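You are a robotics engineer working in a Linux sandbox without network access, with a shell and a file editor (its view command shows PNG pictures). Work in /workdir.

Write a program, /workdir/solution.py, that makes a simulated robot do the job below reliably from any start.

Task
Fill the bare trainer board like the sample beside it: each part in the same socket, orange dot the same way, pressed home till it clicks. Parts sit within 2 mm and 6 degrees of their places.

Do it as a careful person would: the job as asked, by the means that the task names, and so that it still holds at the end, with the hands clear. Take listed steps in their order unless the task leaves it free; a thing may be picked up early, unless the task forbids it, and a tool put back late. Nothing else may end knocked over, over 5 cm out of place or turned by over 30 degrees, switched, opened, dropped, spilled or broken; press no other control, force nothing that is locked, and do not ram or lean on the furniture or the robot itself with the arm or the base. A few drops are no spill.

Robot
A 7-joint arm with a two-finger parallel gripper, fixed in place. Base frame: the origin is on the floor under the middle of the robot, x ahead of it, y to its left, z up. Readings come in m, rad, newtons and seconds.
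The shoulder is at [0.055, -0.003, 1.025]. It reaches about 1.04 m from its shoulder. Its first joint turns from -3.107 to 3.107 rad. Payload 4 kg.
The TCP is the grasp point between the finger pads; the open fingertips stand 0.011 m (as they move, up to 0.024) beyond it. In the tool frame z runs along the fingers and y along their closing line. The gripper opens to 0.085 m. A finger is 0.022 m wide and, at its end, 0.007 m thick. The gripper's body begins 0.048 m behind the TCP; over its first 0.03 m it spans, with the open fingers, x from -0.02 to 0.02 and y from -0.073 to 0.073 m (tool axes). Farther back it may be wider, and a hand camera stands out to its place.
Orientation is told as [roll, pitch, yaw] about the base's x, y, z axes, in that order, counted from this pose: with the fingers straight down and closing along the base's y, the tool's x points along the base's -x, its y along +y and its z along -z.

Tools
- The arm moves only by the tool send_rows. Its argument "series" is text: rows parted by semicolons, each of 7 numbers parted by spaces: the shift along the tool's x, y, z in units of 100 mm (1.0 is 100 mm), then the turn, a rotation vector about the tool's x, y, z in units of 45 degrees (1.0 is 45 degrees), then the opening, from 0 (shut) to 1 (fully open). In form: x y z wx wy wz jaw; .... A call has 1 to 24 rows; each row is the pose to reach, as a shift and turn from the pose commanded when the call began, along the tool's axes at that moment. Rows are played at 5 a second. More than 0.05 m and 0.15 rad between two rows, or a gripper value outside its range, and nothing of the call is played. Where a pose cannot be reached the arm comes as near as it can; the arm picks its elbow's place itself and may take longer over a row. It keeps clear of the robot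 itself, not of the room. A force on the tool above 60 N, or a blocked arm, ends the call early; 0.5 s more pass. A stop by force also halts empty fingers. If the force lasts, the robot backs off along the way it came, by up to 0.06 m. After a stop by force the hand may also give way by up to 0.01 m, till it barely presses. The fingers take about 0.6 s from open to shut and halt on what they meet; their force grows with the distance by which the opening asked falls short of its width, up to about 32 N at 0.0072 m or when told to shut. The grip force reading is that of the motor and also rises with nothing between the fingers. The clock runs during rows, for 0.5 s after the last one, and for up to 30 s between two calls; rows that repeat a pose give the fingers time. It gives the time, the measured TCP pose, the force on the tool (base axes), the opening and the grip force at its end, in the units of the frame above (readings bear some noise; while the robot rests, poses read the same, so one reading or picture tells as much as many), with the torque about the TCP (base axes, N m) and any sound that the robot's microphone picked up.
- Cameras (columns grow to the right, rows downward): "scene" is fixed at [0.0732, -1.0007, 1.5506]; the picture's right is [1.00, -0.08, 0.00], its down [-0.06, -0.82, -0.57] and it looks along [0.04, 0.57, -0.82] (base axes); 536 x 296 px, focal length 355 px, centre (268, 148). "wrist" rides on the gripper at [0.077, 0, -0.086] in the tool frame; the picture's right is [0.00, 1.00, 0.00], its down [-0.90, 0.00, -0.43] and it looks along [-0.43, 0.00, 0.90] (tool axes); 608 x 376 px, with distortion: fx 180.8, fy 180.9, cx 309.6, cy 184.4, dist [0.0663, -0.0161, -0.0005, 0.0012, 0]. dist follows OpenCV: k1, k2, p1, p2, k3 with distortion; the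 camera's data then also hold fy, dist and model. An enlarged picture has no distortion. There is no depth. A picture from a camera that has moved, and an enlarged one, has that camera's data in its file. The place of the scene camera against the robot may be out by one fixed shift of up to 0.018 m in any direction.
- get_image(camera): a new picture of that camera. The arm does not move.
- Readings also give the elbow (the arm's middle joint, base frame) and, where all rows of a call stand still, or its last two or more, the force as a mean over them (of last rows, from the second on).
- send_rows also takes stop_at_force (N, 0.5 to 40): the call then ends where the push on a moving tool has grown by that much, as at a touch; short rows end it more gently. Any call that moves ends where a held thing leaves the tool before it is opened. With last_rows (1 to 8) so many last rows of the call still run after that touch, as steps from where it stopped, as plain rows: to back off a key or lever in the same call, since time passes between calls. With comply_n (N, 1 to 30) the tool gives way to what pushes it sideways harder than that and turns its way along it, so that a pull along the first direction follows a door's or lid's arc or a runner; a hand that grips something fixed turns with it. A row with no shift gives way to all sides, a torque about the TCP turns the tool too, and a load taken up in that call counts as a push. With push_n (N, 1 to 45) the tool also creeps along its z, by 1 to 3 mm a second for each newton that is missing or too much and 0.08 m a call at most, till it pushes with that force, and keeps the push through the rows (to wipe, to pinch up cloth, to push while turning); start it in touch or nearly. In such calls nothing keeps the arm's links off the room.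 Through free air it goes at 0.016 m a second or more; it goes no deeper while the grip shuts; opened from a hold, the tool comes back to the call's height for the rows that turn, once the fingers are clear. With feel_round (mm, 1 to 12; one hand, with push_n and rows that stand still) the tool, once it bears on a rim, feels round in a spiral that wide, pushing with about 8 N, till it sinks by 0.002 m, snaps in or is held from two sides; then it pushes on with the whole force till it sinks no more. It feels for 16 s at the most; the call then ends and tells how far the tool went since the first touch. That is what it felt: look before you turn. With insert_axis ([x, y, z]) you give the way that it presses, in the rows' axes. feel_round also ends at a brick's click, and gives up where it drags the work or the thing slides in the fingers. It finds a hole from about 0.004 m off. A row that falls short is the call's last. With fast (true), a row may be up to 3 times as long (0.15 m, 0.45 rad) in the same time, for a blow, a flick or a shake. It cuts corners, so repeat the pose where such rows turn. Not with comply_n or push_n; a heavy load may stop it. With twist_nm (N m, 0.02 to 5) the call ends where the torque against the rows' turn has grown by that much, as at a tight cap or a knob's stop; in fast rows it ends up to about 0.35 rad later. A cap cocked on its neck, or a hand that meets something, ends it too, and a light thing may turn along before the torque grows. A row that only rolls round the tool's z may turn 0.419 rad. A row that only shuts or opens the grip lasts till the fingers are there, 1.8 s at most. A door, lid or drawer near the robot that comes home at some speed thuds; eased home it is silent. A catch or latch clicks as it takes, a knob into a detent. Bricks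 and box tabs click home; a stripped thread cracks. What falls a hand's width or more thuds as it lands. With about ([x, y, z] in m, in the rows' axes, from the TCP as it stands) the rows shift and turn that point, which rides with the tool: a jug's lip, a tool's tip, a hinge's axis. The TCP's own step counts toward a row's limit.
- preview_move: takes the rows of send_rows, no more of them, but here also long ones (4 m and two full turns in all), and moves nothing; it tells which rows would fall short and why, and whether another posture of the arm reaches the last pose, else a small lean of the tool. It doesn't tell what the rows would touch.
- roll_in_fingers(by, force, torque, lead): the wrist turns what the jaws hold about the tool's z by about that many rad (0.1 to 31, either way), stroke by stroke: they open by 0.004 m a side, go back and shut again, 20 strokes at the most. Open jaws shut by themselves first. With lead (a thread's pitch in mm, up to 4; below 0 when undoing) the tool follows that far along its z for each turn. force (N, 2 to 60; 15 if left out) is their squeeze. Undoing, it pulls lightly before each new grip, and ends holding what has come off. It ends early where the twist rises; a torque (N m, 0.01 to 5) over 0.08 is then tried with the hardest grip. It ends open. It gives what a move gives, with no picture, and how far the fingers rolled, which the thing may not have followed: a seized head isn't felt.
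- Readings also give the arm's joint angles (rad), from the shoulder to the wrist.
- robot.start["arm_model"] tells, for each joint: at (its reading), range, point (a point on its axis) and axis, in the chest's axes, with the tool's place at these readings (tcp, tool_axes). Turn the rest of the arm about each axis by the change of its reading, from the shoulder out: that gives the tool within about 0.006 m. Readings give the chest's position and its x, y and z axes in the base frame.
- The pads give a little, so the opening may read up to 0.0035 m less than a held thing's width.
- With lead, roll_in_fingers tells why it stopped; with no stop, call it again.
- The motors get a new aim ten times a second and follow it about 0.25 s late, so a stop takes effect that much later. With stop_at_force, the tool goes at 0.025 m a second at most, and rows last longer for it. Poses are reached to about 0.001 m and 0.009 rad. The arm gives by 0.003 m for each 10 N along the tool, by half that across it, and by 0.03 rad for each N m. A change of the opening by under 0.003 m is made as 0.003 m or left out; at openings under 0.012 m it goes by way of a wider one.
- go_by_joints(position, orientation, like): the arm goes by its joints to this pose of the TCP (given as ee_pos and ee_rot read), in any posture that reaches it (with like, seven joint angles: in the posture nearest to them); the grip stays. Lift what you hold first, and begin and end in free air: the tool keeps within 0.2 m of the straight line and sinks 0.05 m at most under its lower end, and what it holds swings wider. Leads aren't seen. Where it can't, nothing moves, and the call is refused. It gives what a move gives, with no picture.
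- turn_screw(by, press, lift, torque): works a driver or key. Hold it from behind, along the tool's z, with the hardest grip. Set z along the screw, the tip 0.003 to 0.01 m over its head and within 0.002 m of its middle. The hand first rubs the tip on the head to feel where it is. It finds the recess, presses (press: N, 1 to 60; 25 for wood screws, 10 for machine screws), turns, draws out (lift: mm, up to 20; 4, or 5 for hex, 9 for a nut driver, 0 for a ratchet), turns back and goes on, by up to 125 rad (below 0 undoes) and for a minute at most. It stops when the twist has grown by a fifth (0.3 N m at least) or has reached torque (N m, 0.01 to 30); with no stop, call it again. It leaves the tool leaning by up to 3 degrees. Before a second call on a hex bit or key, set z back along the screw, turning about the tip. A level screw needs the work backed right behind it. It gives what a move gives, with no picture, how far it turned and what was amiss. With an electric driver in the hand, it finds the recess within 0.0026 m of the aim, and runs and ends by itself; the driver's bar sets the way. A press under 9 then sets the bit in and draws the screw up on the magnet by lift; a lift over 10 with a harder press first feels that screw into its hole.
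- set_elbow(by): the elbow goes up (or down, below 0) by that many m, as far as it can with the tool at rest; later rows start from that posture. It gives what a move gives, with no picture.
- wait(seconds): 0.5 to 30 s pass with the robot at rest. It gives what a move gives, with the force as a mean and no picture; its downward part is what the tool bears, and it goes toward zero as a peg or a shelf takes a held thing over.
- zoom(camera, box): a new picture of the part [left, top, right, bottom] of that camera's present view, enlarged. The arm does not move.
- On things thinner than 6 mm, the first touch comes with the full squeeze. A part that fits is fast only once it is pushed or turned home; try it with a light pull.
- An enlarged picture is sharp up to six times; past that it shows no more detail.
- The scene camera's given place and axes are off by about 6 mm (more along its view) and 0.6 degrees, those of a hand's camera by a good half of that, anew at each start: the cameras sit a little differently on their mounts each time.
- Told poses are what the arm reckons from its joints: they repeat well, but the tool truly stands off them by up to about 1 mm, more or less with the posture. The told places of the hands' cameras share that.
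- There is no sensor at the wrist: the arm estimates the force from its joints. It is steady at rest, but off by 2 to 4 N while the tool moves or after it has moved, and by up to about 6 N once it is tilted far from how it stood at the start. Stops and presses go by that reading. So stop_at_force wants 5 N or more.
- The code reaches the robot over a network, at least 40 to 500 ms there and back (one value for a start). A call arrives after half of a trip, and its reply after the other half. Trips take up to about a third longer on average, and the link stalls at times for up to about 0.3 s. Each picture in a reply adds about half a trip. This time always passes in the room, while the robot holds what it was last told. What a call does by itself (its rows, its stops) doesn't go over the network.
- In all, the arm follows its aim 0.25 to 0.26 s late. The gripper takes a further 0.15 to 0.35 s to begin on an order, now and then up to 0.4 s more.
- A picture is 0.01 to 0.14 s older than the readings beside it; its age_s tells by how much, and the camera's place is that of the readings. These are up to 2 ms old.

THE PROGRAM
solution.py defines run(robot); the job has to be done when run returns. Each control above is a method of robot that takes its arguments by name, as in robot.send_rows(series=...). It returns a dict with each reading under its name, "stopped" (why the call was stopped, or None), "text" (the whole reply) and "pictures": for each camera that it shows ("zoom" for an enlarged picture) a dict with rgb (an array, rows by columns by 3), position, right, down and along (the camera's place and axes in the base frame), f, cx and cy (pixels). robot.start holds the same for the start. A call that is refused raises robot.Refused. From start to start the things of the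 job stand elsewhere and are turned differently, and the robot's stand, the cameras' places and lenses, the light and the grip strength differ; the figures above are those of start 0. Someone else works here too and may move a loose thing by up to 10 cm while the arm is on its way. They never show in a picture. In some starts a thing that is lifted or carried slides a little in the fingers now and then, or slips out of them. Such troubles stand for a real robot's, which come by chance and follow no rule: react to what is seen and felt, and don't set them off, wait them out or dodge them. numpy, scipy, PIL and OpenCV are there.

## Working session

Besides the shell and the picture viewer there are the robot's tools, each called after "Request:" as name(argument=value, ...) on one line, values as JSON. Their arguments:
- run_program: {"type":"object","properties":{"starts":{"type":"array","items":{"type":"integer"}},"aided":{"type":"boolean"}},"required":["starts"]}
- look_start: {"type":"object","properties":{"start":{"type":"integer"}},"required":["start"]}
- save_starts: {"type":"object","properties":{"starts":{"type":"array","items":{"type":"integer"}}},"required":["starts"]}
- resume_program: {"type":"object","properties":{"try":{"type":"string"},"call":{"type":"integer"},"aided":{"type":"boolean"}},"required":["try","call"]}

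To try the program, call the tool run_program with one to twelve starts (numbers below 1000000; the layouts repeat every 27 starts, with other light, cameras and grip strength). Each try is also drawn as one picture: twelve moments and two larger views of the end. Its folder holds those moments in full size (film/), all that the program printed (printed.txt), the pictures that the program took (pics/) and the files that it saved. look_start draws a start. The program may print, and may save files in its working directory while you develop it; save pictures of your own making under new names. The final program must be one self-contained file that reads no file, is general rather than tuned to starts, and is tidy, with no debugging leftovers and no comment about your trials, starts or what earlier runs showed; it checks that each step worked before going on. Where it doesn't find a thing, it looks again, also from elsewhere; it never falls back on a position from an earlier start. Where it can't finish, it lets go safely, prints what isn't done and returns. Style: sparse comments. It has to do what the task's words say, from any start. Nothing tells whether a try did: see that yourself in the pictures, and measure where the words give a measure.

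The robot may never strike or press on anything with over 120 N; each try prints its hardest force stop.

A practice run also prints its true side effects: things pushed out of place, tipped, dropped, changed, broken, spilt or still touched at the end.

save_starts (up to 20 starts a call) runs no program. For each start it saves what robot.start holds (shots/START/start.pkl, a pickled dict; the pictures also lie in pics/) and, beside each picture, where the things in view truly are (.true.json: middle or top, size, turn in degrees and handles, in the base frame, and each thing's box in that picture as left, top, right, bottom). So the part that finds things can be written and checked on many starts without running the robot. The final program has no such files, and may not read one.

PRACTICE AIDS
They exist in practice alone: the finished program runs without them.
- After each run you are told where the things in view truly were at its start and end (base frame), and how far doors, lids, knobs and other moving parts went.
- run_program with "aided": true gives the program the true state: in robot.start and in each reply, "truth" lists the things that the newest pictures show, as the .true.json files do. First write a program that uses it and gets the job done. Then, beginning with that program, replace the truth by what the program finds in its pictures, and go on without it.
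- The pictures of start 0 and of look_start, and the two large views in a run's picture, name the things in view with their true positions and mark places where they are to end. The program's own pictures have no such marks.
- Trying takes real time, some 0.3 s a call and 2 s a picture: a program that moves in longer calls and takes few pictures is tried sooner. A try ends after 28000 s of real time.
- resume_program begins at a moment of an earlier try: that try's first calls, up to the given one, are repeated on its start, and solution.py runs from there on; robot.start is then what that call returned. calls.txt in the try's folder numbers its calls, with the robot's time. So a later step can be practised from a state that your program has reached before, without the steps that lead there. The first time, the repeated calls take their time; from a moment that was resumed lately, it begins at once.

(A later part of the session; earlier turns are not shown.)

```bash
cd /workdir/dev; cat b_vis.py b2_stray.py
```

```text
def find_green_boards(view, centre, size, z):
    """Poses of board-sized green rectangles, the best fit first."""
    plan = Plan(view, level(at_height(centre, z)), size, 1.0 * MM)
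    r, g, b = np.moveaxis(plan.blur(plan.rgb, 1 * MM), -1, 0)
    green = ((g > 1.15 * r + 4) & (g > 1.1 * b)).astype(np.uint8)
    green = cv2.morphologyEx(green, cv2.MORPH_CLOSE, np.ones((7, 7)))
    found = []
    for contour in cv2.findContours(green, cv2.RETR_EXTERNAL, cv2.CHAIN_APPROX_SIMPLE)[0]:
        middle, (w, h), angle = cv2.minAreaRect(contour)
        misfit = np.abs(np.array([max(w, h), min(w, h)]) * plan.step / BOARD_SIZE - 1).max()
        if misfit < 0.35:
            found.append((misfit, level(plan.points(middle), (angle + 90 * (h > w)) * DEG)))
    return [pose for _, pose in sorted(found, key=lambda item: item[0])]


def hole_response(plan):
    pale = plan.rgb.min(-1)
    return (plan.blur(pale, 0.55 * MM) - plan.blur(pale, 1.1 * MM)) / (plan.blur(pale, 1.1 * MM) + 25)


def lock_on_holes(view, guess, sockets, reach, turns, scales):
    """The pose near guess at which the hole pattern fits best, and how well it fits."""
    step, margin = 0.3 * MM, int(reach / (0.3 * MM))
    plan = Plan(view, guess, BOARD_SIZE + 2 * reach + 0.03, step)
    response = np.clip(hole_response(plan), 0, 0.2) * plan.seen
    holes = socket_holes(sockets)
    best = (-1.0, None)
    for angle in turns:
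        for scale in scales:
            spots = np.round(plan.pixels(guess(scale * holes @ turn_z(angle).T))).astype(int)
            total = sum(response[y - margin:y + margin + 1, x - margin:x + margin + 1] for x, y in spots)
            y, x = np.unravel_index(total.argmax(), total.shape)
            if total[y, x] > best[0]:
                centre = plan.points(plan.half + [x - margin, y - margin])
                centre = view.camera.p + (centre - view.camera.p) / scale
                best = (total[y, x], Pose(centre, guess.R @ turn_z(angle)))
    return best[1], best[0] / len(holes)


def sight_holes(view, board, sockets, tolerance):
    """Holes found near their expected places: (board coordinates, bearings from the camera)."""
    holes = socket_holes(sockets)
    middle = (holes.max(0) + holes.min(0)) / 2
    plan = Plan(view, board @ level(middle), np.ptp(holes, axis=0)[:2] + 0.012, 0.125 * MM)
    spots = plan.points(plan.peaks(hole_response(plan), 0.06, 0.8 * MM))
    if not len(spots):
        return holes[:0], np.zeros((0, 2))
    distance, nearest = cKDTree(spots).query(board(holes))
    good = distance < tolerance
    local = view.camera.inverse()(spots[nearest[good]])
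    return holes[good], local[:, :2] / local[:, 2:]


def bearing_error(camera, points, bearings):
    """Sideways distance in m by which the points miss their sight lines."""
    local = camera.inverse()(points)
    return (local[:, :2] - bearings * local[:, 2:]).ravel()


def fit_board(view, board, sockets, slack):
    """Refine the board's pose on its holes; slack is the expected error on each axis."""
    start, step = board, np.zeros(6)
    for tolerance in (1.1 * MM, 0.6 * MM, 0.35 * MM):
        holes, bearings = sight_holes(view, board, sockets, tolerance)
        if len(holes) < 6:
            return None, holes, bearings
        step = least_squares(
            lambda s: np.r_[bearing_error(view.camera, start.nudged(s)(holes), bearings) / (0.08 * MM), s / slack],
            step, x_scale=1e-3, loss="soft_l1").x
        board = start.nudged(step)
    return board, holes, bearings


def solve_mount(sightings, board):
    """The camera's mount error and the board's pose from hole sightings at several yaws."""
    def errors(x):
        pose, out = board.nudged(np.r_[x[6:9], 0, 0, x[9]]), []
        for (told, holes, bearings), own in zip(sightings, x[10:].reshape(-1, 6)):
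            out.append(bearing_error(told.nudged(x[:6] + own), pose(holes), bearings) / (0.15 * MM))
            out.append(own / np.repeat([0.3 * MM, 0.001], 3))
        return np.concatenate(out + [x[:6] / np.repeat([4 * MM, 0.008], 3)])

    x = least_squares(errors, np.zeros(10 + 6 * len(sightings)), x_scale=1e-3).x
    return x[:6], board.nudged(np.r_[x[6:9], 0, 0, x[9]]), np.abs(x[10:].reshape(-1, 6)[:, :3]).max()


def is_orange(rgb):
    r, g, b = np.moveaxis(rgb, -1, 0)
    return (r > 60) & (g > 0.3 * r) & (g < 0.68 * r) & (b < 0.42 * r)


def find_dots(view, pose, size):
    """Dark-rimmed orange dots on the plane of a pose."""
    plan = Plan(view, pose, size, 0.25 * MM)
    red = plan.blur(plan.rgb[..., 0], 0.15 * MM)
    core = plan.blur(plan.rgb, 0.7 * MM)

    def around(radius, angle):
        move = np.float32([[1, 0, radius / plan.step * np.cos(angle)], [0, 1, radius / plan.step * np.sin(angle)]])
        return cv2.warpAffine(red, move, red.shape[::-1], flags=cv2.INTER_LINEAR)

    drops = np.array([around(1.5 * MM, a) - np.minimum(around(2.35 * MM, a), around(2.6 * MM, a))
                      for a in np.arange(12) * 30 * DEG])
    score = np.sort(drops, axis=0)[:6].mean(0) / (core[..., 0] + 10) * is_orange(core)
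    return plan.points(plan.peaks(plan.blur(score, 0.2 * MM), 0.05, 2.5 * MM))


def centre_dot(view, pose):
    """The exact middle of the dot that lies near a pose's origin, on that pose's plane."""
    angles = np.arange(48) * 7.5 * DEG
    spokes = np.stack([np.cos(angles), np.sin(angles), 0 * angles], -1)
    radii = np.arange(1.2, 3.1, 0.04) * MM
    design = np.c_[spokes[:, :2], np.ones(len(angles))]
    for _ in range(3):
        red = view.colours(pose(spokes[:, None] * radii[:, None]))[..., 0]
        if np.isnan(red).any():
            return None
        fall = -np.gradient(cv2.GaussianBlur(red, (0, 0), 2.0, sigmaY=0.7), axis=1)
        sharp = np.maximum(fall - 0.6 * fall.max(1, keepdims=True), 0) + 1e-9
        edge = sharp @ radii / sharp.sum(1)
        keep = np.ones(len(edge), bool)
        for _ in range(3):
            fit = np.linalg.lstsq(design[keep], edge[keep], rcond=None)[0]
            miss = np.abs(design @ fit - edge)
            keep = miss <= max(3 * np.median(miss), 0.05 * MM)
        pose = pose.nudged([fit[0], fit[1], 0, 0, 0, 0])
    return pose.p if np.median(miss) < 0.12 * MM and abs(fit[2] - DOT_RADIUS) < 0.45 * MM else None


def face_grid(kind, step):
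    x, y = (np.arange(-int(half / step), int(half / step) + 1) * step
            for half in ((kind.face / 2 - 0.7) * MM, (kind.length / 2 - 0.7) * MM))
    x, y = np.meshgrid(x, y)
    return np.stack([x, y, 0 * x], -1)


def colour_gap(a, b):
    ratio = np.log((np.asarray(a) + 12.0) / (np.asarray(b) + 12.0))
    return np.linalg.norm(ratio - ratio.mean(-1, keepdims=True), axis=-1) + 0.35 * np.abs(ratio.mean(-1))


def body_colour(view, kind, pose):
    """The colour along the long edges of a part's top, clear of its print."""
    rgb = view.colours(pose(face_grid(kind, 0.5 * MM)))[:, [0, 1, -2, -1]].reshape(-1, 3)
    return None if np.isnan(rgb).any() else np.median(rgb, axis=0)


class Face:
    """How the top of a part looks on the sample."""

    def __init__(self, view, kind, pose):
        self.kind = kind
        self.grid = face_grid(kind, 0.2 * MM)
        self.plain = np.linalg.norm(self.grid - dot_of(kind), axis=-1) > 3.2 * MM
        self.rgb = view.colours(pose(self.grid))
        self.print = self.detail(self.grey(self.rgb))
        self.colour = body_colour(view, kind, pose)
        self.colours = [self.colour] + [BLACK] * (kind.face < kind.width - 3)
        self.dot_colour = np.median(self.rgb[np.linalg.norm(self.grid - dot_of(kind), axis=-1) < 1.5 * MM], axis=0)

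    @staticmethod
    def grey(rgb):
        return np.log(np.nan_to_num(rgb).mean(-1) + 25)

    def detail(self, grey):
        fine = (cv2.GaussianBlur(grey, (0, 0), 1.2) - cv2.GaussianBlur(grey, (0, 0), 6))[self.plain]
        fine = fine - fine.mean()
        return fine / (np.linalg.norm(fine) + 1e-6)

    def likeness(self, view, pose):
        return float(self.print @ self.detail(self.grey(view.colours(pose(self.grid)))))

    def about_dot(self, dot, yaw):
        return level(dot, yaw) @ level(-dot_of(self.kind))

    def search(self, view, dot, yaws):
        """The best of these yaws for a level part with its dot there: (score, pose)."""
        plan = Plan(view, level(dot), 2.1 * self.kind.length * MM, 0.2 * MM)
        grey = self.grey(plan.rgb)
        offsets = ((self.grid - dot_of(self.kind))[..., :2] / plan.step).astype(np.float32)

        def likeness(yaw):
            uv = cv2.transform(offsets, np.c_[turn_z(yaw)[:2, :2], plan.half])
            return self.print @ self.detail(cv2.remap(grey, uv, None, cv2.INTER_LINEAR))

        yaw = max(yaws, key=likeness)
        yaw = max(yaw + np.arange(-2, 2.1, 0.25) * DEG, key=likeness)
        pose = self.about_dot(dot, yaw)
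        colour = body_colour(view, self.kind, pose)
        return (-1.0 if colour is None else likeness(yaw) - 0.5 * colour_gap(colour, self.colour)), pose


@dataclass(eq=False)
class Part:
    face: Face
    pose: Pose

    @property
    def kind(self):
        return self.face.kind

    @property
    def dot(self):
        return self.pose(dot_of(self.kind))

    @property
    def centre(self):
        return self.pose([0.0, 0.0, (PIN - self.kind.height * MM) / 2])


def recognise(view, dot, faces, bench):
    """The upright part that goes with a dot seen on the bench, or None."""
    best = (0.3, None)
    for face in faces:
        spot = view.onto(dot, bench + face.kind.height * MM)
        score, pose = face.search(view, spot, np.arange(0, 360, 3) * DEG)
        if score > best[0]:
            best = (score, Part(face, pose))
    return best[1]


def find_own_dot(view, part, reach):
    """The middle of a part's dot, within reach of where it is expected, or None."""
    plane = Pose(part.dot, part.pose.R)
    for start in [*find_dots(view, plane, 2 * reach + 8 * MM), plane.p]:
        dot = centre_dot(view, Pose(start, plane.R))
        if dot is not None and np.linalg.norm(dot - plane.p) < reach:
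            return dot
    return None


def find_clutter(view, centre, size, boards):
    """The plan of the bench round a point, and which of its pixels do not look like the bench."""
    plan = Plan(view, level(centre), size, 0.5 * MM)
    points = plan.points(np.moveaxis(np.indices(plan.seen.shape)[::-1], 0, -1))
    bare = plan.seen & ~np.any([covers(board, BOARD_SIZE + 0.03, points) for board in boards], axis=0)
    rgb = plan.blur(plan.rgb, 0.7 * MM)
    ratio = np.log((rgb + 12) / (np.median(rgb[bare if bare.any() else plan.seen], axis=0) + 12))
    odd = (np.linalg.norm(ratio - ratio.mean(-1, keepdims=True), axis=-1) > 0.35) | (ratio.mean(-1) < -1.0)
    odd &= cv2.erode(plan.seen.astype(np.uint8), np.ones((7, 7))) > 0
    return plan, cv2.morphologyEx(odd.astype(np.uint8), cv2.MORPH_OPEN, np.ones((3, 3)))


def erase(plan, mask, view, part, margin):
    """Take the part's own silhouette out of a mask."""
    corners = plan.pixels(view.onto(part.pose(outline(part.kind, margin)), plan.pose.p[2]))
    cv2.fillConvexPoly(mask, cv2.convexHull(np.round(corners).astype(np.int32)), 0)


def read_sample(view, guess):
    """The sample's pose and, for each socket, the part that it holds, posed on the board."""
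    options = [(i, kind, level(socket_centre(s) + UP * (kind.height * MM - PIN), flip))
               for i, s in enumerate(SOCKETS) for kind in KINDS for flip in (0, np.pi)
               if (kind.rows, kind.pins) == (s.rows, s.pins)]
    marks = np.array([place(dot_of(kind)) for _, kind, place in options])
    plane = guess.shifted(UP * marks[:, 2].mean())
    dots = [centre_dot(view, Pose(d, plane.R)) for d in find_dots(view, plane, BOARD_SIZE + 0.03)]
    dots = np.array([d for d in dots if d is not None])
    if len(dots) < len(SOCKETS):
        return None
    tree = cKDTree(dots)

    def misses(pose):
        return tree.query(view.onto(pose(marks), plane.p[2]))

    trials = [guess.nudged([x * MM, y * MM, 0, 0, 0, flip + a * DEG]) for flip in (0, np.pi)
              for a in (-3, 0, 3) for x in range(-8, 9, 2) for y in range(-8, 9, 2)]
    board = max(trials, key=lambda pose: np.exp(-(misses(pose)[0] / (2.5 * MM)) ** 2).sum())
    for tolerance in (4 * MM, 2 * MM, 1 * MM):
        distance, nearest = misses(board)
        good = distance < tolerance
        if good.sum() < len(SOCKETS) - 2:
            return None
        step = least_squares(
            lambda s: (view.onto(board.nudged(np.r_[s[:3], 0, 0, s[3]])(marks[good]), plane.p[2])
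                       - dots[nearest[good]]).ravel(), np.zeros(4), loss="soft_l1", f_scale=0.2 * MM).x
        board = board.nudged(np.r_[step[:3], 0, 0, step[3]])
    distance, nearest = misses(board)
    layout = {}
    for (i, kind, place), miss, j in zip(options, distance, nearest):
        pose = board @ place
        mark = pose(dot_of(kind))
        pose = pose.shifted(view.onto(dots[j], mark[2]) - mark)
        colour = body_colour(view, kind, pose)
        if miss < 1.2 * MM and colour is not None:
            gap = colour_gap(colour, kind.colour)
            if gap < layout.get(i, (1.0,))[0]:
                layout[i] = (gap, Part(Face(view, kind, pose), place))
    return (board, [layout[i][1] for i in range(len(SOCKETS))]) if len(layout) == len(SOCKETS) else None




def body(kind):
    """The corners of a part without its pins."""
    levels = ((kind.face, 0.0), (kind.width, 4.0), (kind.width, kind.height - PIN / MM))
    return np.array([[a * w / 2, b * kind.length / 2, -z] for a in (-1, 1) for b in (-1, 1) for w, z in levels]) * MM


def filling(kind, count):
    """Points spread evenly through a part's body."""
    cells = (np.array(list(np.ndindex(count, count, count))) + 0.5) / count
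    return (cells - [0.5, 0.5, 1.0]) * body_size(kind)


def body_size(kind):
    return np.array([kind.width * MM, kind.length * MM, kind.height * MM - PIN])


def socket_top(board, socket, step=1.0):
    return rectangle(board @ level(socket_centre(socket)), np.array([socket.rows + 1, socket.pins]) * PITCH, step)


def block(top, depth):
    return np.vstack([top, top - UP * depth])


class Evidence:
    """How far each pixel of a view speaks for a certain part, or for the known things behind it."""

    def __init__(self, view, centre, size, face, board, others, fixtures):
        self.view, self.plan = view, Plan(view, level(centre), size, 0.5 * MM)
        plan = self.plan
        rgb = plan.blur(cv2.morphologyEx(plan.rgb, cv2.MORPH_OPEN, np.ones((4, 4))), 0.3 * MM)
        top = board.shifted(UP * (BOARD_TOP - SOCKET_TOP))
        solid = self.shade([block(rectangle(top, BOARD_SIZE + 0.002), BOARD_TOP)])
        green = self.shade([rectangle(top, BOARD_SIZE - 0.006)])
        sockets = self.shade([block(socket_top(board, socket), SOCKET_TOP - BOARD_TOP) for socket in SOCKETS])
        old = np.zeros(plan.seen.shape, np.uint8)
        for pixel in self.pixels(fixtures[np.abs(fixtures - centre).max(1) < size]):
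            cv2.circle(old, (int(pixel[0]), int(pixel[1])), 10, 1, -1)
        old = (old > 0) & ~solid
        parts = [self.shade([part.pose(body(part.kind))]) for part in others]
        taken = np.any([sockets, old, ~plan.seen, *parts], axis=0)
        areas = [(~solid, ~solid & ~taken), (green, green & ~taken), (solid & ~green, solid & ~green & ~taken)]
        behind = [(area, np.median(rgb[pure], axis=0)) for area, pure in areas if pure.sum() > 40]
        behind += [(sockets, BLACK)] + [(area, c) for area, part in zip(parts, others) for c in part.face.colours]
        other = np.full(plan.seen.shape, 1.0)
        for area, colour in behind:
            area = cv2.dilate(area.astype(np.uint8), np.ones((7, 7))) > 0
            other[area] = np.minimum(other[area], colour_gap(rgb[area], colour))
        own = np.min([colour_gap(rgb, colour) for colour in face.colours], axis=0)
        most = np.clip((1.15 - own) / 0.3, 0, 1) * ~old
        self.body = (np.clip((other - np.minimum(own, 0.6)) / 0.25, -1, most) * plan.seen).astype(np.float32)
        gap = colour_gap(plan.rgb, face.dot_colour)
        self.dot = np.clip((np.minimum(own, other).clip(0.2, 0.6) - gap) / 0.2, -0.3, 1) * plan.seen
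        self.dot = plan.blur(self.dot.astype(np.float32), 0.5 * MM)

    def pixels(self, points):
        plan = self.plan
        return (self.view.onto(points, plan.pose.p[2]) - plan.pose.p)[..., :2] / plan.step + plan.half

    def shade(self, solids):
        mask = np.zeros(self.plan.seen.shape, np.uint8)
        for points in solids:
            cv2.fillConvexPoly(mask, cv2.convexHull((self.pixels(points) * 8).astype(np.int32)), 1, shift=3)
        return mask > 0

    def at(self, image, points):
        return cv2.remap(image, self.pixels(points).astype(np.float32), None, cv2.INTER_LINEAR)

    def for_body(self, points):
        return self.body[self.shade([points])].sum() * (self.plan.step / MM) ** 2

    def for_dot(self, part):
        sight = self.view.camera.p - part.dot
        facing = part.pose.R[:, 2] @ sight / np.linalg.norm(sight)
        return np.clip(3 * facing - 0.3, 0, 1) * self.at(self.dot, part.dot[None, None])[0, 0]

    def for_outline(self, part):
        """How much of the part's silhouette is borne out, less what spills over it."""
        inside = self.shade([part.pose(body(part.kind))])
        near, far = (cv2.dilate(inside.astype(np.uint8), np.ones((n, n))) > 0 for n in (13, 25))
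        return self.body[inside].mean() - 2 * self.body[far & ~near].clip(0).mean() if inside.any() else 0.0


def likely_spots(evidence, centre, reach, bench):
    """Points at which most views show a lump of the part's colour, the likeliest first."""
    span = np.arange(-reach, reach, 2 * MM)
    grid = np.stack(np.meshgrid(centre[0] + span, centre[1] + span, bench + np.arange(5, 42, 3) * MM), -1)
    grid = grid.reshape(len(span), -1, 3)
    votes = np.sort([e.at(e.plan.blur(e.body, 3 * MM), grid) for e in evidence], axis=0)[:-1].mean(0).ravel()
    grid, spots = grid.reshape(-1, 3), []
    while votes.max() > 0.3 and len(spots) < 3:
        spots.append(grid[votes.argmax()])
        votes[np.linalg.norm((grid - spots[-1])[:, :2], axis=1) < 0.025] = 0.0
    return spots


def fit_stray(evidence, lost, spot, bench):
    """The pose of a lost part that lies any way up near a spot."""
    face, kind, random = lost.face, lost.kind, np.random.default_rng(0)
    to_top = level(UP * body_size(kind)[2] / 2)
    corners = to_top(body(kind))

    def merit(pose, with_dot):
        total = np.mean([e.for_body(pose(corners)) for e in evidence])
        total -= 20 * max(0.0, bench - pose(corners)[:, 2].min()) / MM
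        if with_dot:
            total += 40 * np.mean([e.for_dot(Part(face, pose @ to_top)) for e in evidence])
        return total

    def climb(pose, stride, steps, with_dot=False):
        best = merit(pose, with_dot)
        for scale in np.geomspace(stride, stride / 5, steps):
            step = random.normal(size=6) * (random.random(6) < 0.5) * scale
            trial = Pose(pose.p + step[:3], cv2.Rodrigues(step[3:] / 0.012)[0] @ pose.R)
            value = merit(trial, with_dot)
            if value >= best:
                best, pose = value, trial
        return best, pose

    starts = [Pose(spot, turn_z(yaw * DEG) @ turn([pitch * DEG, 0, 0]) @ turn([0, roll * DEG, 0]))
              for yaw in range(0, 180, 30) for pitch in (0, -40, 40, 90) for roll in (0, 90)]
    rough = sorted((climb(pose, 4 * MM, 60) for pose in starts), key=lambda fit: -fit[0])[:5]
    box = max((climb(pose, 2 * MM, 250) for _, pose in rough), key=lambda fit: fit[0])[1]
    twins = [Pose(box.p, box.R @ turn_z(flip) @ turn([0, roll * DEG, 0]))
             for flip in (0, np.pi) for roll in range(0, 360, 90)]

    def credit(fit):
        """A top that faces up must show its dot; one that faces sideways likely does so as it was left."""
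        part = Part(face, fit[1] @ to_top)
        if part.pose.tilt < 45 * DEG:
            return fit[0] + (20 if any(find_own_dot(e.view, part, 4 * MM) is not None for e in evidence) else -60)
        return fit[0] + 15 * part.pose.R[:2, 2] @ lost.pose.R[:2, 2]

    return Part(face, max((climb(pose, 1.2 * MM, 250, True) for pose in twins), key=credit)[1] @ to_top)
```

```bash
cd /workdir/dev; sed -n 1,340p d_job.py
```

```text
Grasp = namedtuple("Grasp", "cost way held width opening socket")
NO_GRASP = Grasp(np.inf, *[None] * 5)

MOST_TRIES = 14
CLICK_TRAVEL = 0.8 * MM
CARRY = 0.040
CLEAR = 0.046
# Rounds of the search for parts: (radius, turn of the camera, shift of the grid).
SEARCHES = [(0.2, 0.0, 0.5), (0.36, 35 * DEG, 0.0), (0.55, -40 * DEG, 0.5)]
TILE = np.array([0.22, 0.28])
CLUTTER_HEIGHT = 0.014


def unrest(R):
    """How far a part that is turned like this is from standing, and from lying flat on any face."""
    return np.arccos(np.clip(R[2, 2], -1, 1)) + 0.3 * np.arccos(min(1.0, np.abs(R[2]).max()))


def best_lean(held, limit):
    """The lean of the tool that brings a held part nearest to upright, and how the part is then turned."""
    leans = np.arange(LEAN_BACK, limit + 0.5 * DEG, DEG)
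    return min(((lean, upright(0.0, lean) @ held) for lean in leans), key=lambda option: unrest(option[1]))


class Job:
    def __init__(self, robot):
        self.robot = robot
        self.hand = Hand(robot)
        self.bench = USUAL_BENCH
        self.board = self.sample = None
        self.layout = []
        self.empty = list(range(len(SOCKETS)))
        self.parts = []
        self.places = []
        self.fixtures = np.zeros((0, 3))
        self.lost = []
        self.held = self.rest = None
        self.tries = Counter()

    # Looking

    def facing(self, point):
        return heading(point - self.hand.shoulder) + np.pi

    def rise(self):
        lack = self.bench + CLEAR + TIP - self.hand.pose.p[2]
        if lack > 2 * MM:
            self.hand.go(self.hand.pose.shifted(UP * lack))
        self.hand.straighten()

    def look_at(self, area, size, height, grain, yaw):
        self.rise()
        self.hand.move(self.hand.viewpoint(area.p, yaw, height))
        return self.hand.look(rectangle(area, size), grain) if grain else self.hand.look()

    def green_boards(self):
        """Guesses at the boards' poses, from one look after another."""
        scene = View([self.robot.start["pictures"]["scene"]])
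        z = self.bench + BOARD_TOP
        middle = scene.onto(scene.camera.p + scene.camera.R[:, 2], z)
        spots = [pose.p for pose in find_green_boards(scene, middle, 1.4, z)][:2]
        ahead = heading((spots + [middle])[0] - self.hand.shoulder)
        spots += [at_height(self.hand.shoulder, z) + turn_z(ahead + a * DEG) @ [0.56, 0, 0] for a in (0, -30, 30)]
        if self.board is not None:
            spots.insert(0, at_height(self.board.p, z))
        for spot in spots:
            view = self.look_at(level(spot), None, 0.33, None, self.facing(spot))
            for pose in find_green_boards(view, spot, 0.8, z)[:3]:
                yield pose.shifted(UP * (SOCKET_TOP - BOARD_TOP))

    def outline_in(self, view, guess):
        found = find_green_boards(view, guess.p, 0.3, self.bench + BOARD_TOP)
        return found[0].shifted(UP * (SOCKET_TOP - BOARD_TOP)) if found else guess

    def square_to(self, board):
        """The tool's yaw that is square to the board and nearest to the middle of the wrist's range."""
        return min(board.yaw + np.array([90, -90]) * DEG, key=lambda yaw: abs(wrap(yaw - self.facing(board.p))))

    # Setting up

    def calibrate(self, guess):
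        """Find the bare board's pose and the camera's mount; tells whether this is the bare board."""
        sightings, yaw = [], self.square_to(guess)
        for turned in (-90, 0, 90):
            view = self.look_at(guess, BOARD_SIZE + 0.012, 0.17, 0.3 * MM, yaw + turned * DEG)
            if sightings:
                locks = [lock_on_holes(view, guess, SOCKETS, 0.016, np.arange(-1, 1.1, 0.5) * DEG,
                                       np.arange(0.97, 1.031, 0.01))]
            else:
                locks = [lock_on_holes(view, self.outline_in(view, guess) @ level([0, 0, 0], flip), SOCKETS, 0.009,
                                       np.arange(-2.5, 2.6, 0.5) * DEG, np.arange(0.92, 1.081, 0.01))
                         for flip in (0, np.pi)]
            pose, score = max(locks, key=lambda lock: lock[1])
            pose, holes, bearings = fit_board(view, pose, SOCKETS, np.repeat([0.005, 0.02], 3))
            if score < 0.1 or len(holes) < 100:
                return False
            guess = guess if sightings else level(pose.p, pose.yaw)
            sightings.append((view.told, holes, bearings))
        fix, board, wobble = solve_mount(sightings, guess)
        if wobble > 1.2 * MM:
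            return False
        self.hand.fix, self.board = fix, board
        self.touch_board(sightings[0][0])
        return True

    def touch_board(self, camera):
        """Turning about the vertical leaves the height open, so feel the top of the longest socket."""
        hand = self.hand
        top = self.board(socket_centre(max(SOCKETS, key=lambda socket: socket.pins)))
        touch = Pose(top + UP * TIP, upright(self.square_to(self.board) + np.pi / 2))
        hand.go(touch.shifted(UP * 0.04), 0.0)
        hand.go(touch.shifted(UP * 0.02))
        if not hand.move(touch.shifted(-UP * 0.02), stride=0.0018, stop_at_force=6):
            raise Trouble("the board was not felt where it was seen")
        error = UP * (hand.look().tool.p[2] - touch.p[2])
        self.board = self.board.shifted(error)
        self.bench = self.board.p[2] - SOCKET_TOP
        hand.fix[:3] += camera.R.T @ error

    def study_sample(self):
        for guess in self.green_boards():
            if np.linalg.norm(guess.p - self.board.p) < 0.06:
                continue
            for turned in (0, 40, -40):
                view = self.look_at(guess.shifted(UP * 0.005), BOARD_SIZE + 0.012, 0.18, 0.2 * MM,
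                                    self.square_to(guess) + turned * DEG)
                found = read_sample(view, self.outline_in(view, guess))
                if found:
                    self.sample, self.layout = found
                    return
        raise Trouble("the sample could not be read")

    def set_up(self):
        if not any(self.calibrate(guess) for guess in self.green_boards()):
            raise Trouble("the bare board was not found")
        self.study_sample()
        self.survey()
        self.note_fixtures()

    def note_fixtures(self):
        """Learn what lies round the work area, so that none of it is later taken for a fallen part."""
        points = [rectangle(self.sample.shifted(UP * 0.01), BOARD_SIZE + 0.02, 5 * MM)]
        for centre in self.cover(self.board.p, 0.11):
            view = self.look_at(level(centre, self.facing(centre)), 0.36, 0.36, 0.8 * MM, self.facing(centre))
            points.append(self.clutter(view, centre, 0.34, self.parts))
        points = np.vstack(points)
        self.fixtures = points[~covers(self.board, BOARD_SIZE + 0.025, points)]

    # Finding parts

    def wanted(self):
        return Counter(self.layout[i].kind for i in self.empty)

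    def missing(self):
        return self.wanted() - Counter(part.kind for part in self.parts)

    def seat(self, socket):
        return Part(self.layout[socket].face, self.board @ self.layout[socket].pose)

    def filled(self):
        return [socket for socket in range(len(self.layout)) if socket not in self.empty]

    def scan(self, view, centre, size):
        """Note the upright parts that a view shows on the bench."""
        boards = [self.board, self.sample]
        faces = {self.layout[i].kind: self.layout[i].face for i in self.empty}.values()
        seated = np.array([board(part.dot) for board in boards for part in self.layout])
        found = []
        for dot in find_dots(view, level(at_height(centre, self.bench + 0.0125)), size):
            if any(covers(board, BOARD_SIZE, dot) for board in boards):
                continue
            if np.linalg.norm(view.onto(seated, dot[2]) - dot, axis=1).min() < 4 * MM:
                continue
            part = recognise(view, dot, faces, self.bench)
            if part is not None:
                found.append(part)
                self.parts = [p for p in self.parts if np.linalg.norm(p.pose.p - part.pose.p) > 0.012] + [part]
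                self.places.append(part.pose.p)
        return found

    def survey(self):
        """Search the bench tile by tile, first on the side away from the sample."""
        away = self.board.p - self.sample.p
        start = at_height(self.board.p + 0.16 * away / np.linalg.norm(away), self.bench + 0.01)
        for radius, turned, shift in SEARCHES:
            grid = level(start, self.square_to(self.board) + turned)
            spots = [grid([*(np.array(cell) - 3 + shift) * TILE, 0.0]) for cell in np.ndindex(7, 7)]
            spots = [spot for spot in spots if np.linalg.norm(spot - start) < radius
                     and 0.35 < np.linalg.norm((spot - self.hand.shoulder)[:2]) < 0.88]
            while spots and self.missing():
                spot = spots.pop(int(np.argmin([np.linalg.norm(s - self.hand.pose.p) for s in spots])))
                self.scan(self.look_at(Pose(spot, grid.R), TILE + 0.02, 0.27, 0.42 * MM, grid.yaw), spot, 0.42)
            if self.parts:
                return

    def locate(self, part):
        """Look again where a part lay, then all round that place: (the part, what lies round it)."""
        self.parts.remove(part)
        spot = part.pose.p
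        for size, height, grain, turned in ((0.09, 0.16, 0.3 * MM, 0.0), (0.25, 0.26, 0.42 * MM, 40 * DEG)):
            yaw = self.facing(spot) + turned
            view = self.look_at(level(spot, yaw), size, height, grain, yaw)
            found = [p for p in self.scan(view, spot, 1.5 * size) if p.kind == part.kind]
            if found:
                part = min(found, key=lambda p: np.linalg.norm(p.pose.p - spot))
                return part, self.clutter(view, part.pose.p, 0.12, [part])
        self.lost.append(part)
        raise Trouble(f"the {part.kind.name} is no longer where it was")

    def clutter(self, view, centre, size, parts):
        """Points on whatever lies on the bench besides these parts."""
        plan, mask = find_clutter(view, at_height(centre, self.bench), size, [self.board, self.sample])
        for part in parts:
            erase(plan, mask, view, part, 3 * MM)
        return plan.points(3 * np.argwhere(mask[::3, ::3])[:, ::-1]) + UP * CLUTTER_HEIGHT

    def evidence(self, face, spot, size, height, grain):
        """Look at a place from four sides."""
        others = [self.seat(socket) for socket in self.filled()] + self.parts
        spot, found = at_height(spot, self.bench + 0.015), []
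        outward = -turn_z(self.facing(spot))[:, 0]
        for side, out in ((90, 1), (90, -1), (-90, -1), (-90, 1)):
            tool = Pose(spot + 0.07 * out * outward + UP * height, upright(self.facing(spot) + side * DEG))
            self.rise()
            self.hand.move(self.hand.leaned(tool), 0.0)
            view = self.hand.look(rectangle(level(spot), size), grain)
            found.append(Evidence(view, spot, size + 0.025, face, self.board, others, self.fixtures))
        return found

    def cover(self, first, spacing):
        """Places from which to see the board and everywhere that parts have lain, the nearest first."""
        tiles = [first]
        for point in np.vstack([rectangle(self.board, BOARD_SIZE), *self.places]):
            if min(np.linalg.norm((point - tile)[:2]) for tile in tiles) > spacing:
                tiles.append(point)
        return sorted(tiles, key=lambda tile: np.linalg.norm(tile - first))

    def hunt(self, lost):
        """Find a part that may lie any way up, first round where it was lost, then all over the work area."""
        for tile in self.cover(lost.centre, 0.08):
            for spot in likely_spots(self.evidence(lost.face, tile, 0.17, 0.15, 0.45 * MM), tile, 0.08, self.bench):
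                close = self.evidence(lost.face, spot, 0.075, 0.08, 0.3 * MM)
                for spot in likely_spots(close, spot, 0.016, self.bench)[:1]:
                    part = fit_stray(close, lost, spot, self.bench)
                    if np.mean([e.for_outline(part) for e in close]) > 0.17:
                        return part
        self.tries[lost.kind] += MOST_TRIES // 2
        raise Trouble(f"the {lost.kind.name} was not found")

    # Taking parts

    def obstacles(self, own=None):
        """Points on the tops of the boards and of the known parts."""
        points = [rectangle(self.board.shifted(UP * (BOARD_TOP - SOCKET_TOP)), BOARD_SIZE, 3 * MM),
                  rectangle(self.sample.shifted(UP * 0.01), BOARD_SIZE + 0.01, 5 * MM)]
        points += [socket_top(self.board, SOCKETS[socket], 3 * MM) for socket in self.empty]
        points += [rectangle(part.pose, body_size(part.kind)[:2], 3 * MM)
                   for part in self.parts + [self.seat(socket) for socket in self.filled()] if part is not own]
        return np.vstack(points)

    def tool_for(self, part, quarter, width, offset, lean):
        """The tool's pose at which the fingers hold a part, their lowest corner just above its pins."""
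        yaw = part.pose.yaw + quarter * np.pi / 2
        R = upright(yaw, lean)
        corner = FINGER_WIDTH / 2 * np.sin(lean)
        tip = part.pose.p + (offset + corner) * upright(yaw)[:, 0] + UP * (corner + 1 * MM - body_size(part.kind)[2])
        return Pose(tip - fingertip(width) * R[:, 2], R)

    def choose_grasp(self, part, obstacles):
        """The best way to take a part: clear of its neighbours, within reach and fit for its socket."""
        hand, kind = self.hand, part.kind
        socket = next(i for i in self.empty if self.layout[i].kind == kind)
        options = []
        for quarter in range(4):
            width = (kind.width if quarter % 2 else kind.length) * MM
            lean = next((a for a in np.arange(0, 50, 2) * DEG
                         if hand.reaches(self.tool_for(part, quarter, width, 0.0, a).shifted(UP * CLEAR))), None)
            if lean is None:
                continue
            along, across = ((obstacles - part.pose.p) @ upright(part.pose.yaw + quarter * np.pi / 2))[:, :2].T
            for offset in np.array([0, -4, 4, -8, 8]) * MM:
                tool = self.tool_for(part, quarter, width, offset, lean)
                if abs(hand.roll(tool)) > ROLL_LIMIT:
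                    continue
                held = tool.inverse() @ part.pose
                direct = lean <= 30 * DEG and hand.can((self.seat(socket).pose @ held.inverse()).shifted(UP * 0.03))
                for play in (5 * MM, 2.5 * MM):
                    room = np.maximum(np.abs(along - offset) - FINGER_WIDTH / 2 - 0.008 * np.tan(lean),
                                      np.abs(across) - width / 2 - play - FINGER_THICKNESS).min()
                    cost = (2.5 * (quarter % 2 == 0) + abs(offset) / (3 * MM) + 2 * (play < 4 * MM) + lean / (8 * DEG)
                            + 5 * (not direct) + 3 * max(0.0, 2.5 - room / MM) + 2 * self.tries[kind, quarter])
                    options.append(Grasp(cost, quarter, held, width, width + 2 * play, socket if direct else None))
        return min(options, key=lambda grasp: grasp.cost, default=NO_GRASP)

    def pinches(self, part):
        """The tool's turns that close on two opposite faces of a part, whichever way up it lies."""
        for axis, width in enumerate(np.array([part.kind.width, part.kind.length, part.kind.height]) * MM):
            for sign in (1, -1):
                line = sign * part.pose.R[:, axis]
                leans = [a for a in np.array([-25, -12, 0, 15, 30, 45]) * DEG if abs(line[2]) < 0.75
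                         and self.hand.can(Pose(part.centre + UP * 0.07, upright(heading(line) - np.pi / 2, a)))]
                for lean in [a for a in leans if a <= 0] or leans[:1]:
                    yield (axis, sign), width, lean, upright(heading(line) - np.pi / 2, lean)

    def choose_pinch(self, part):
        """The best way to take a part that has fallen: with a good bite, and so that it can be turned up."""
        ground = rectangle(level(at_height(part.centre, self.bench)), 0.1, 3 * MM)
        points = np.vstack([self.obstacles(), self.fixtures, ground])
        points = points[np.linalg.norm(points - part.centre, axis=1) < 0.14]
        inner, options = part.pose(filling(part.kind, 7)), []
        for way, width, lean, R in self.pinches(part):
            span = np.ptp(part.pose(outline(part.kind)) @ R[:, 1])
            rest = unrest(best_lean(R.T @ part.pose.R, LEAN_FORWARD)[1])
            for offset, play in product(np.array([0, -5, 5, -10, 10]) * MM, (5 * MM, 3 * MM)):
                opening = min(span + 2 * play, FULL_OPENING)
                deepest = Pose(part.centre + offset * R[:, 0] + (3 * MM - fingertip(width)) * R[:, 2], R)
                tool = next((tool for tool in (deepest.shifted(UP * lift * MM) for lift in range(14))
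                             if hand_clearance(tool, width, opening, points) > 1.2 * MM), None)
                if tool is None:
                    continue
                x, _, z = tool.inverse()(inner).T
                share = np.mean((np.abs(x) < FINGER_WIDTH / 2) & (z < fingertip(width)))
                bite = share * body_size(part.kind).prod() / width / MM ** 2
                cost = (max(0.0, 60 - bite) / 5 + rest / (15 * DEG) + (span - width) / (2 * MM) + abs(lean) / (25 * DEG)
                        + abs(offset) / (5 * MM) + 2 * (play < 4 * MM) + (0.5, 0.0, 3.0)[way[0]]
                        + 3 * self.tries[part.kind, way])
                if bite > 12:
                    options.append(Grasp(cost, way, tool.inverse() @ part.pose, width, opening, None))
        return min(options, key=lambda grasp: grasp.cost, default=NO_GRASP)

    def hover(self, part, grasp):
        tool = part.pose @ grasp.held.inverse()
        self.rise()
        self.hand.go(Pose(at_height(tool.p, self.bench + CLEAR + TIP), tool.R), grasp.opening)
        return tool

    def aim(self, part):
        """Take a close look at an upright part from just above it."""
```

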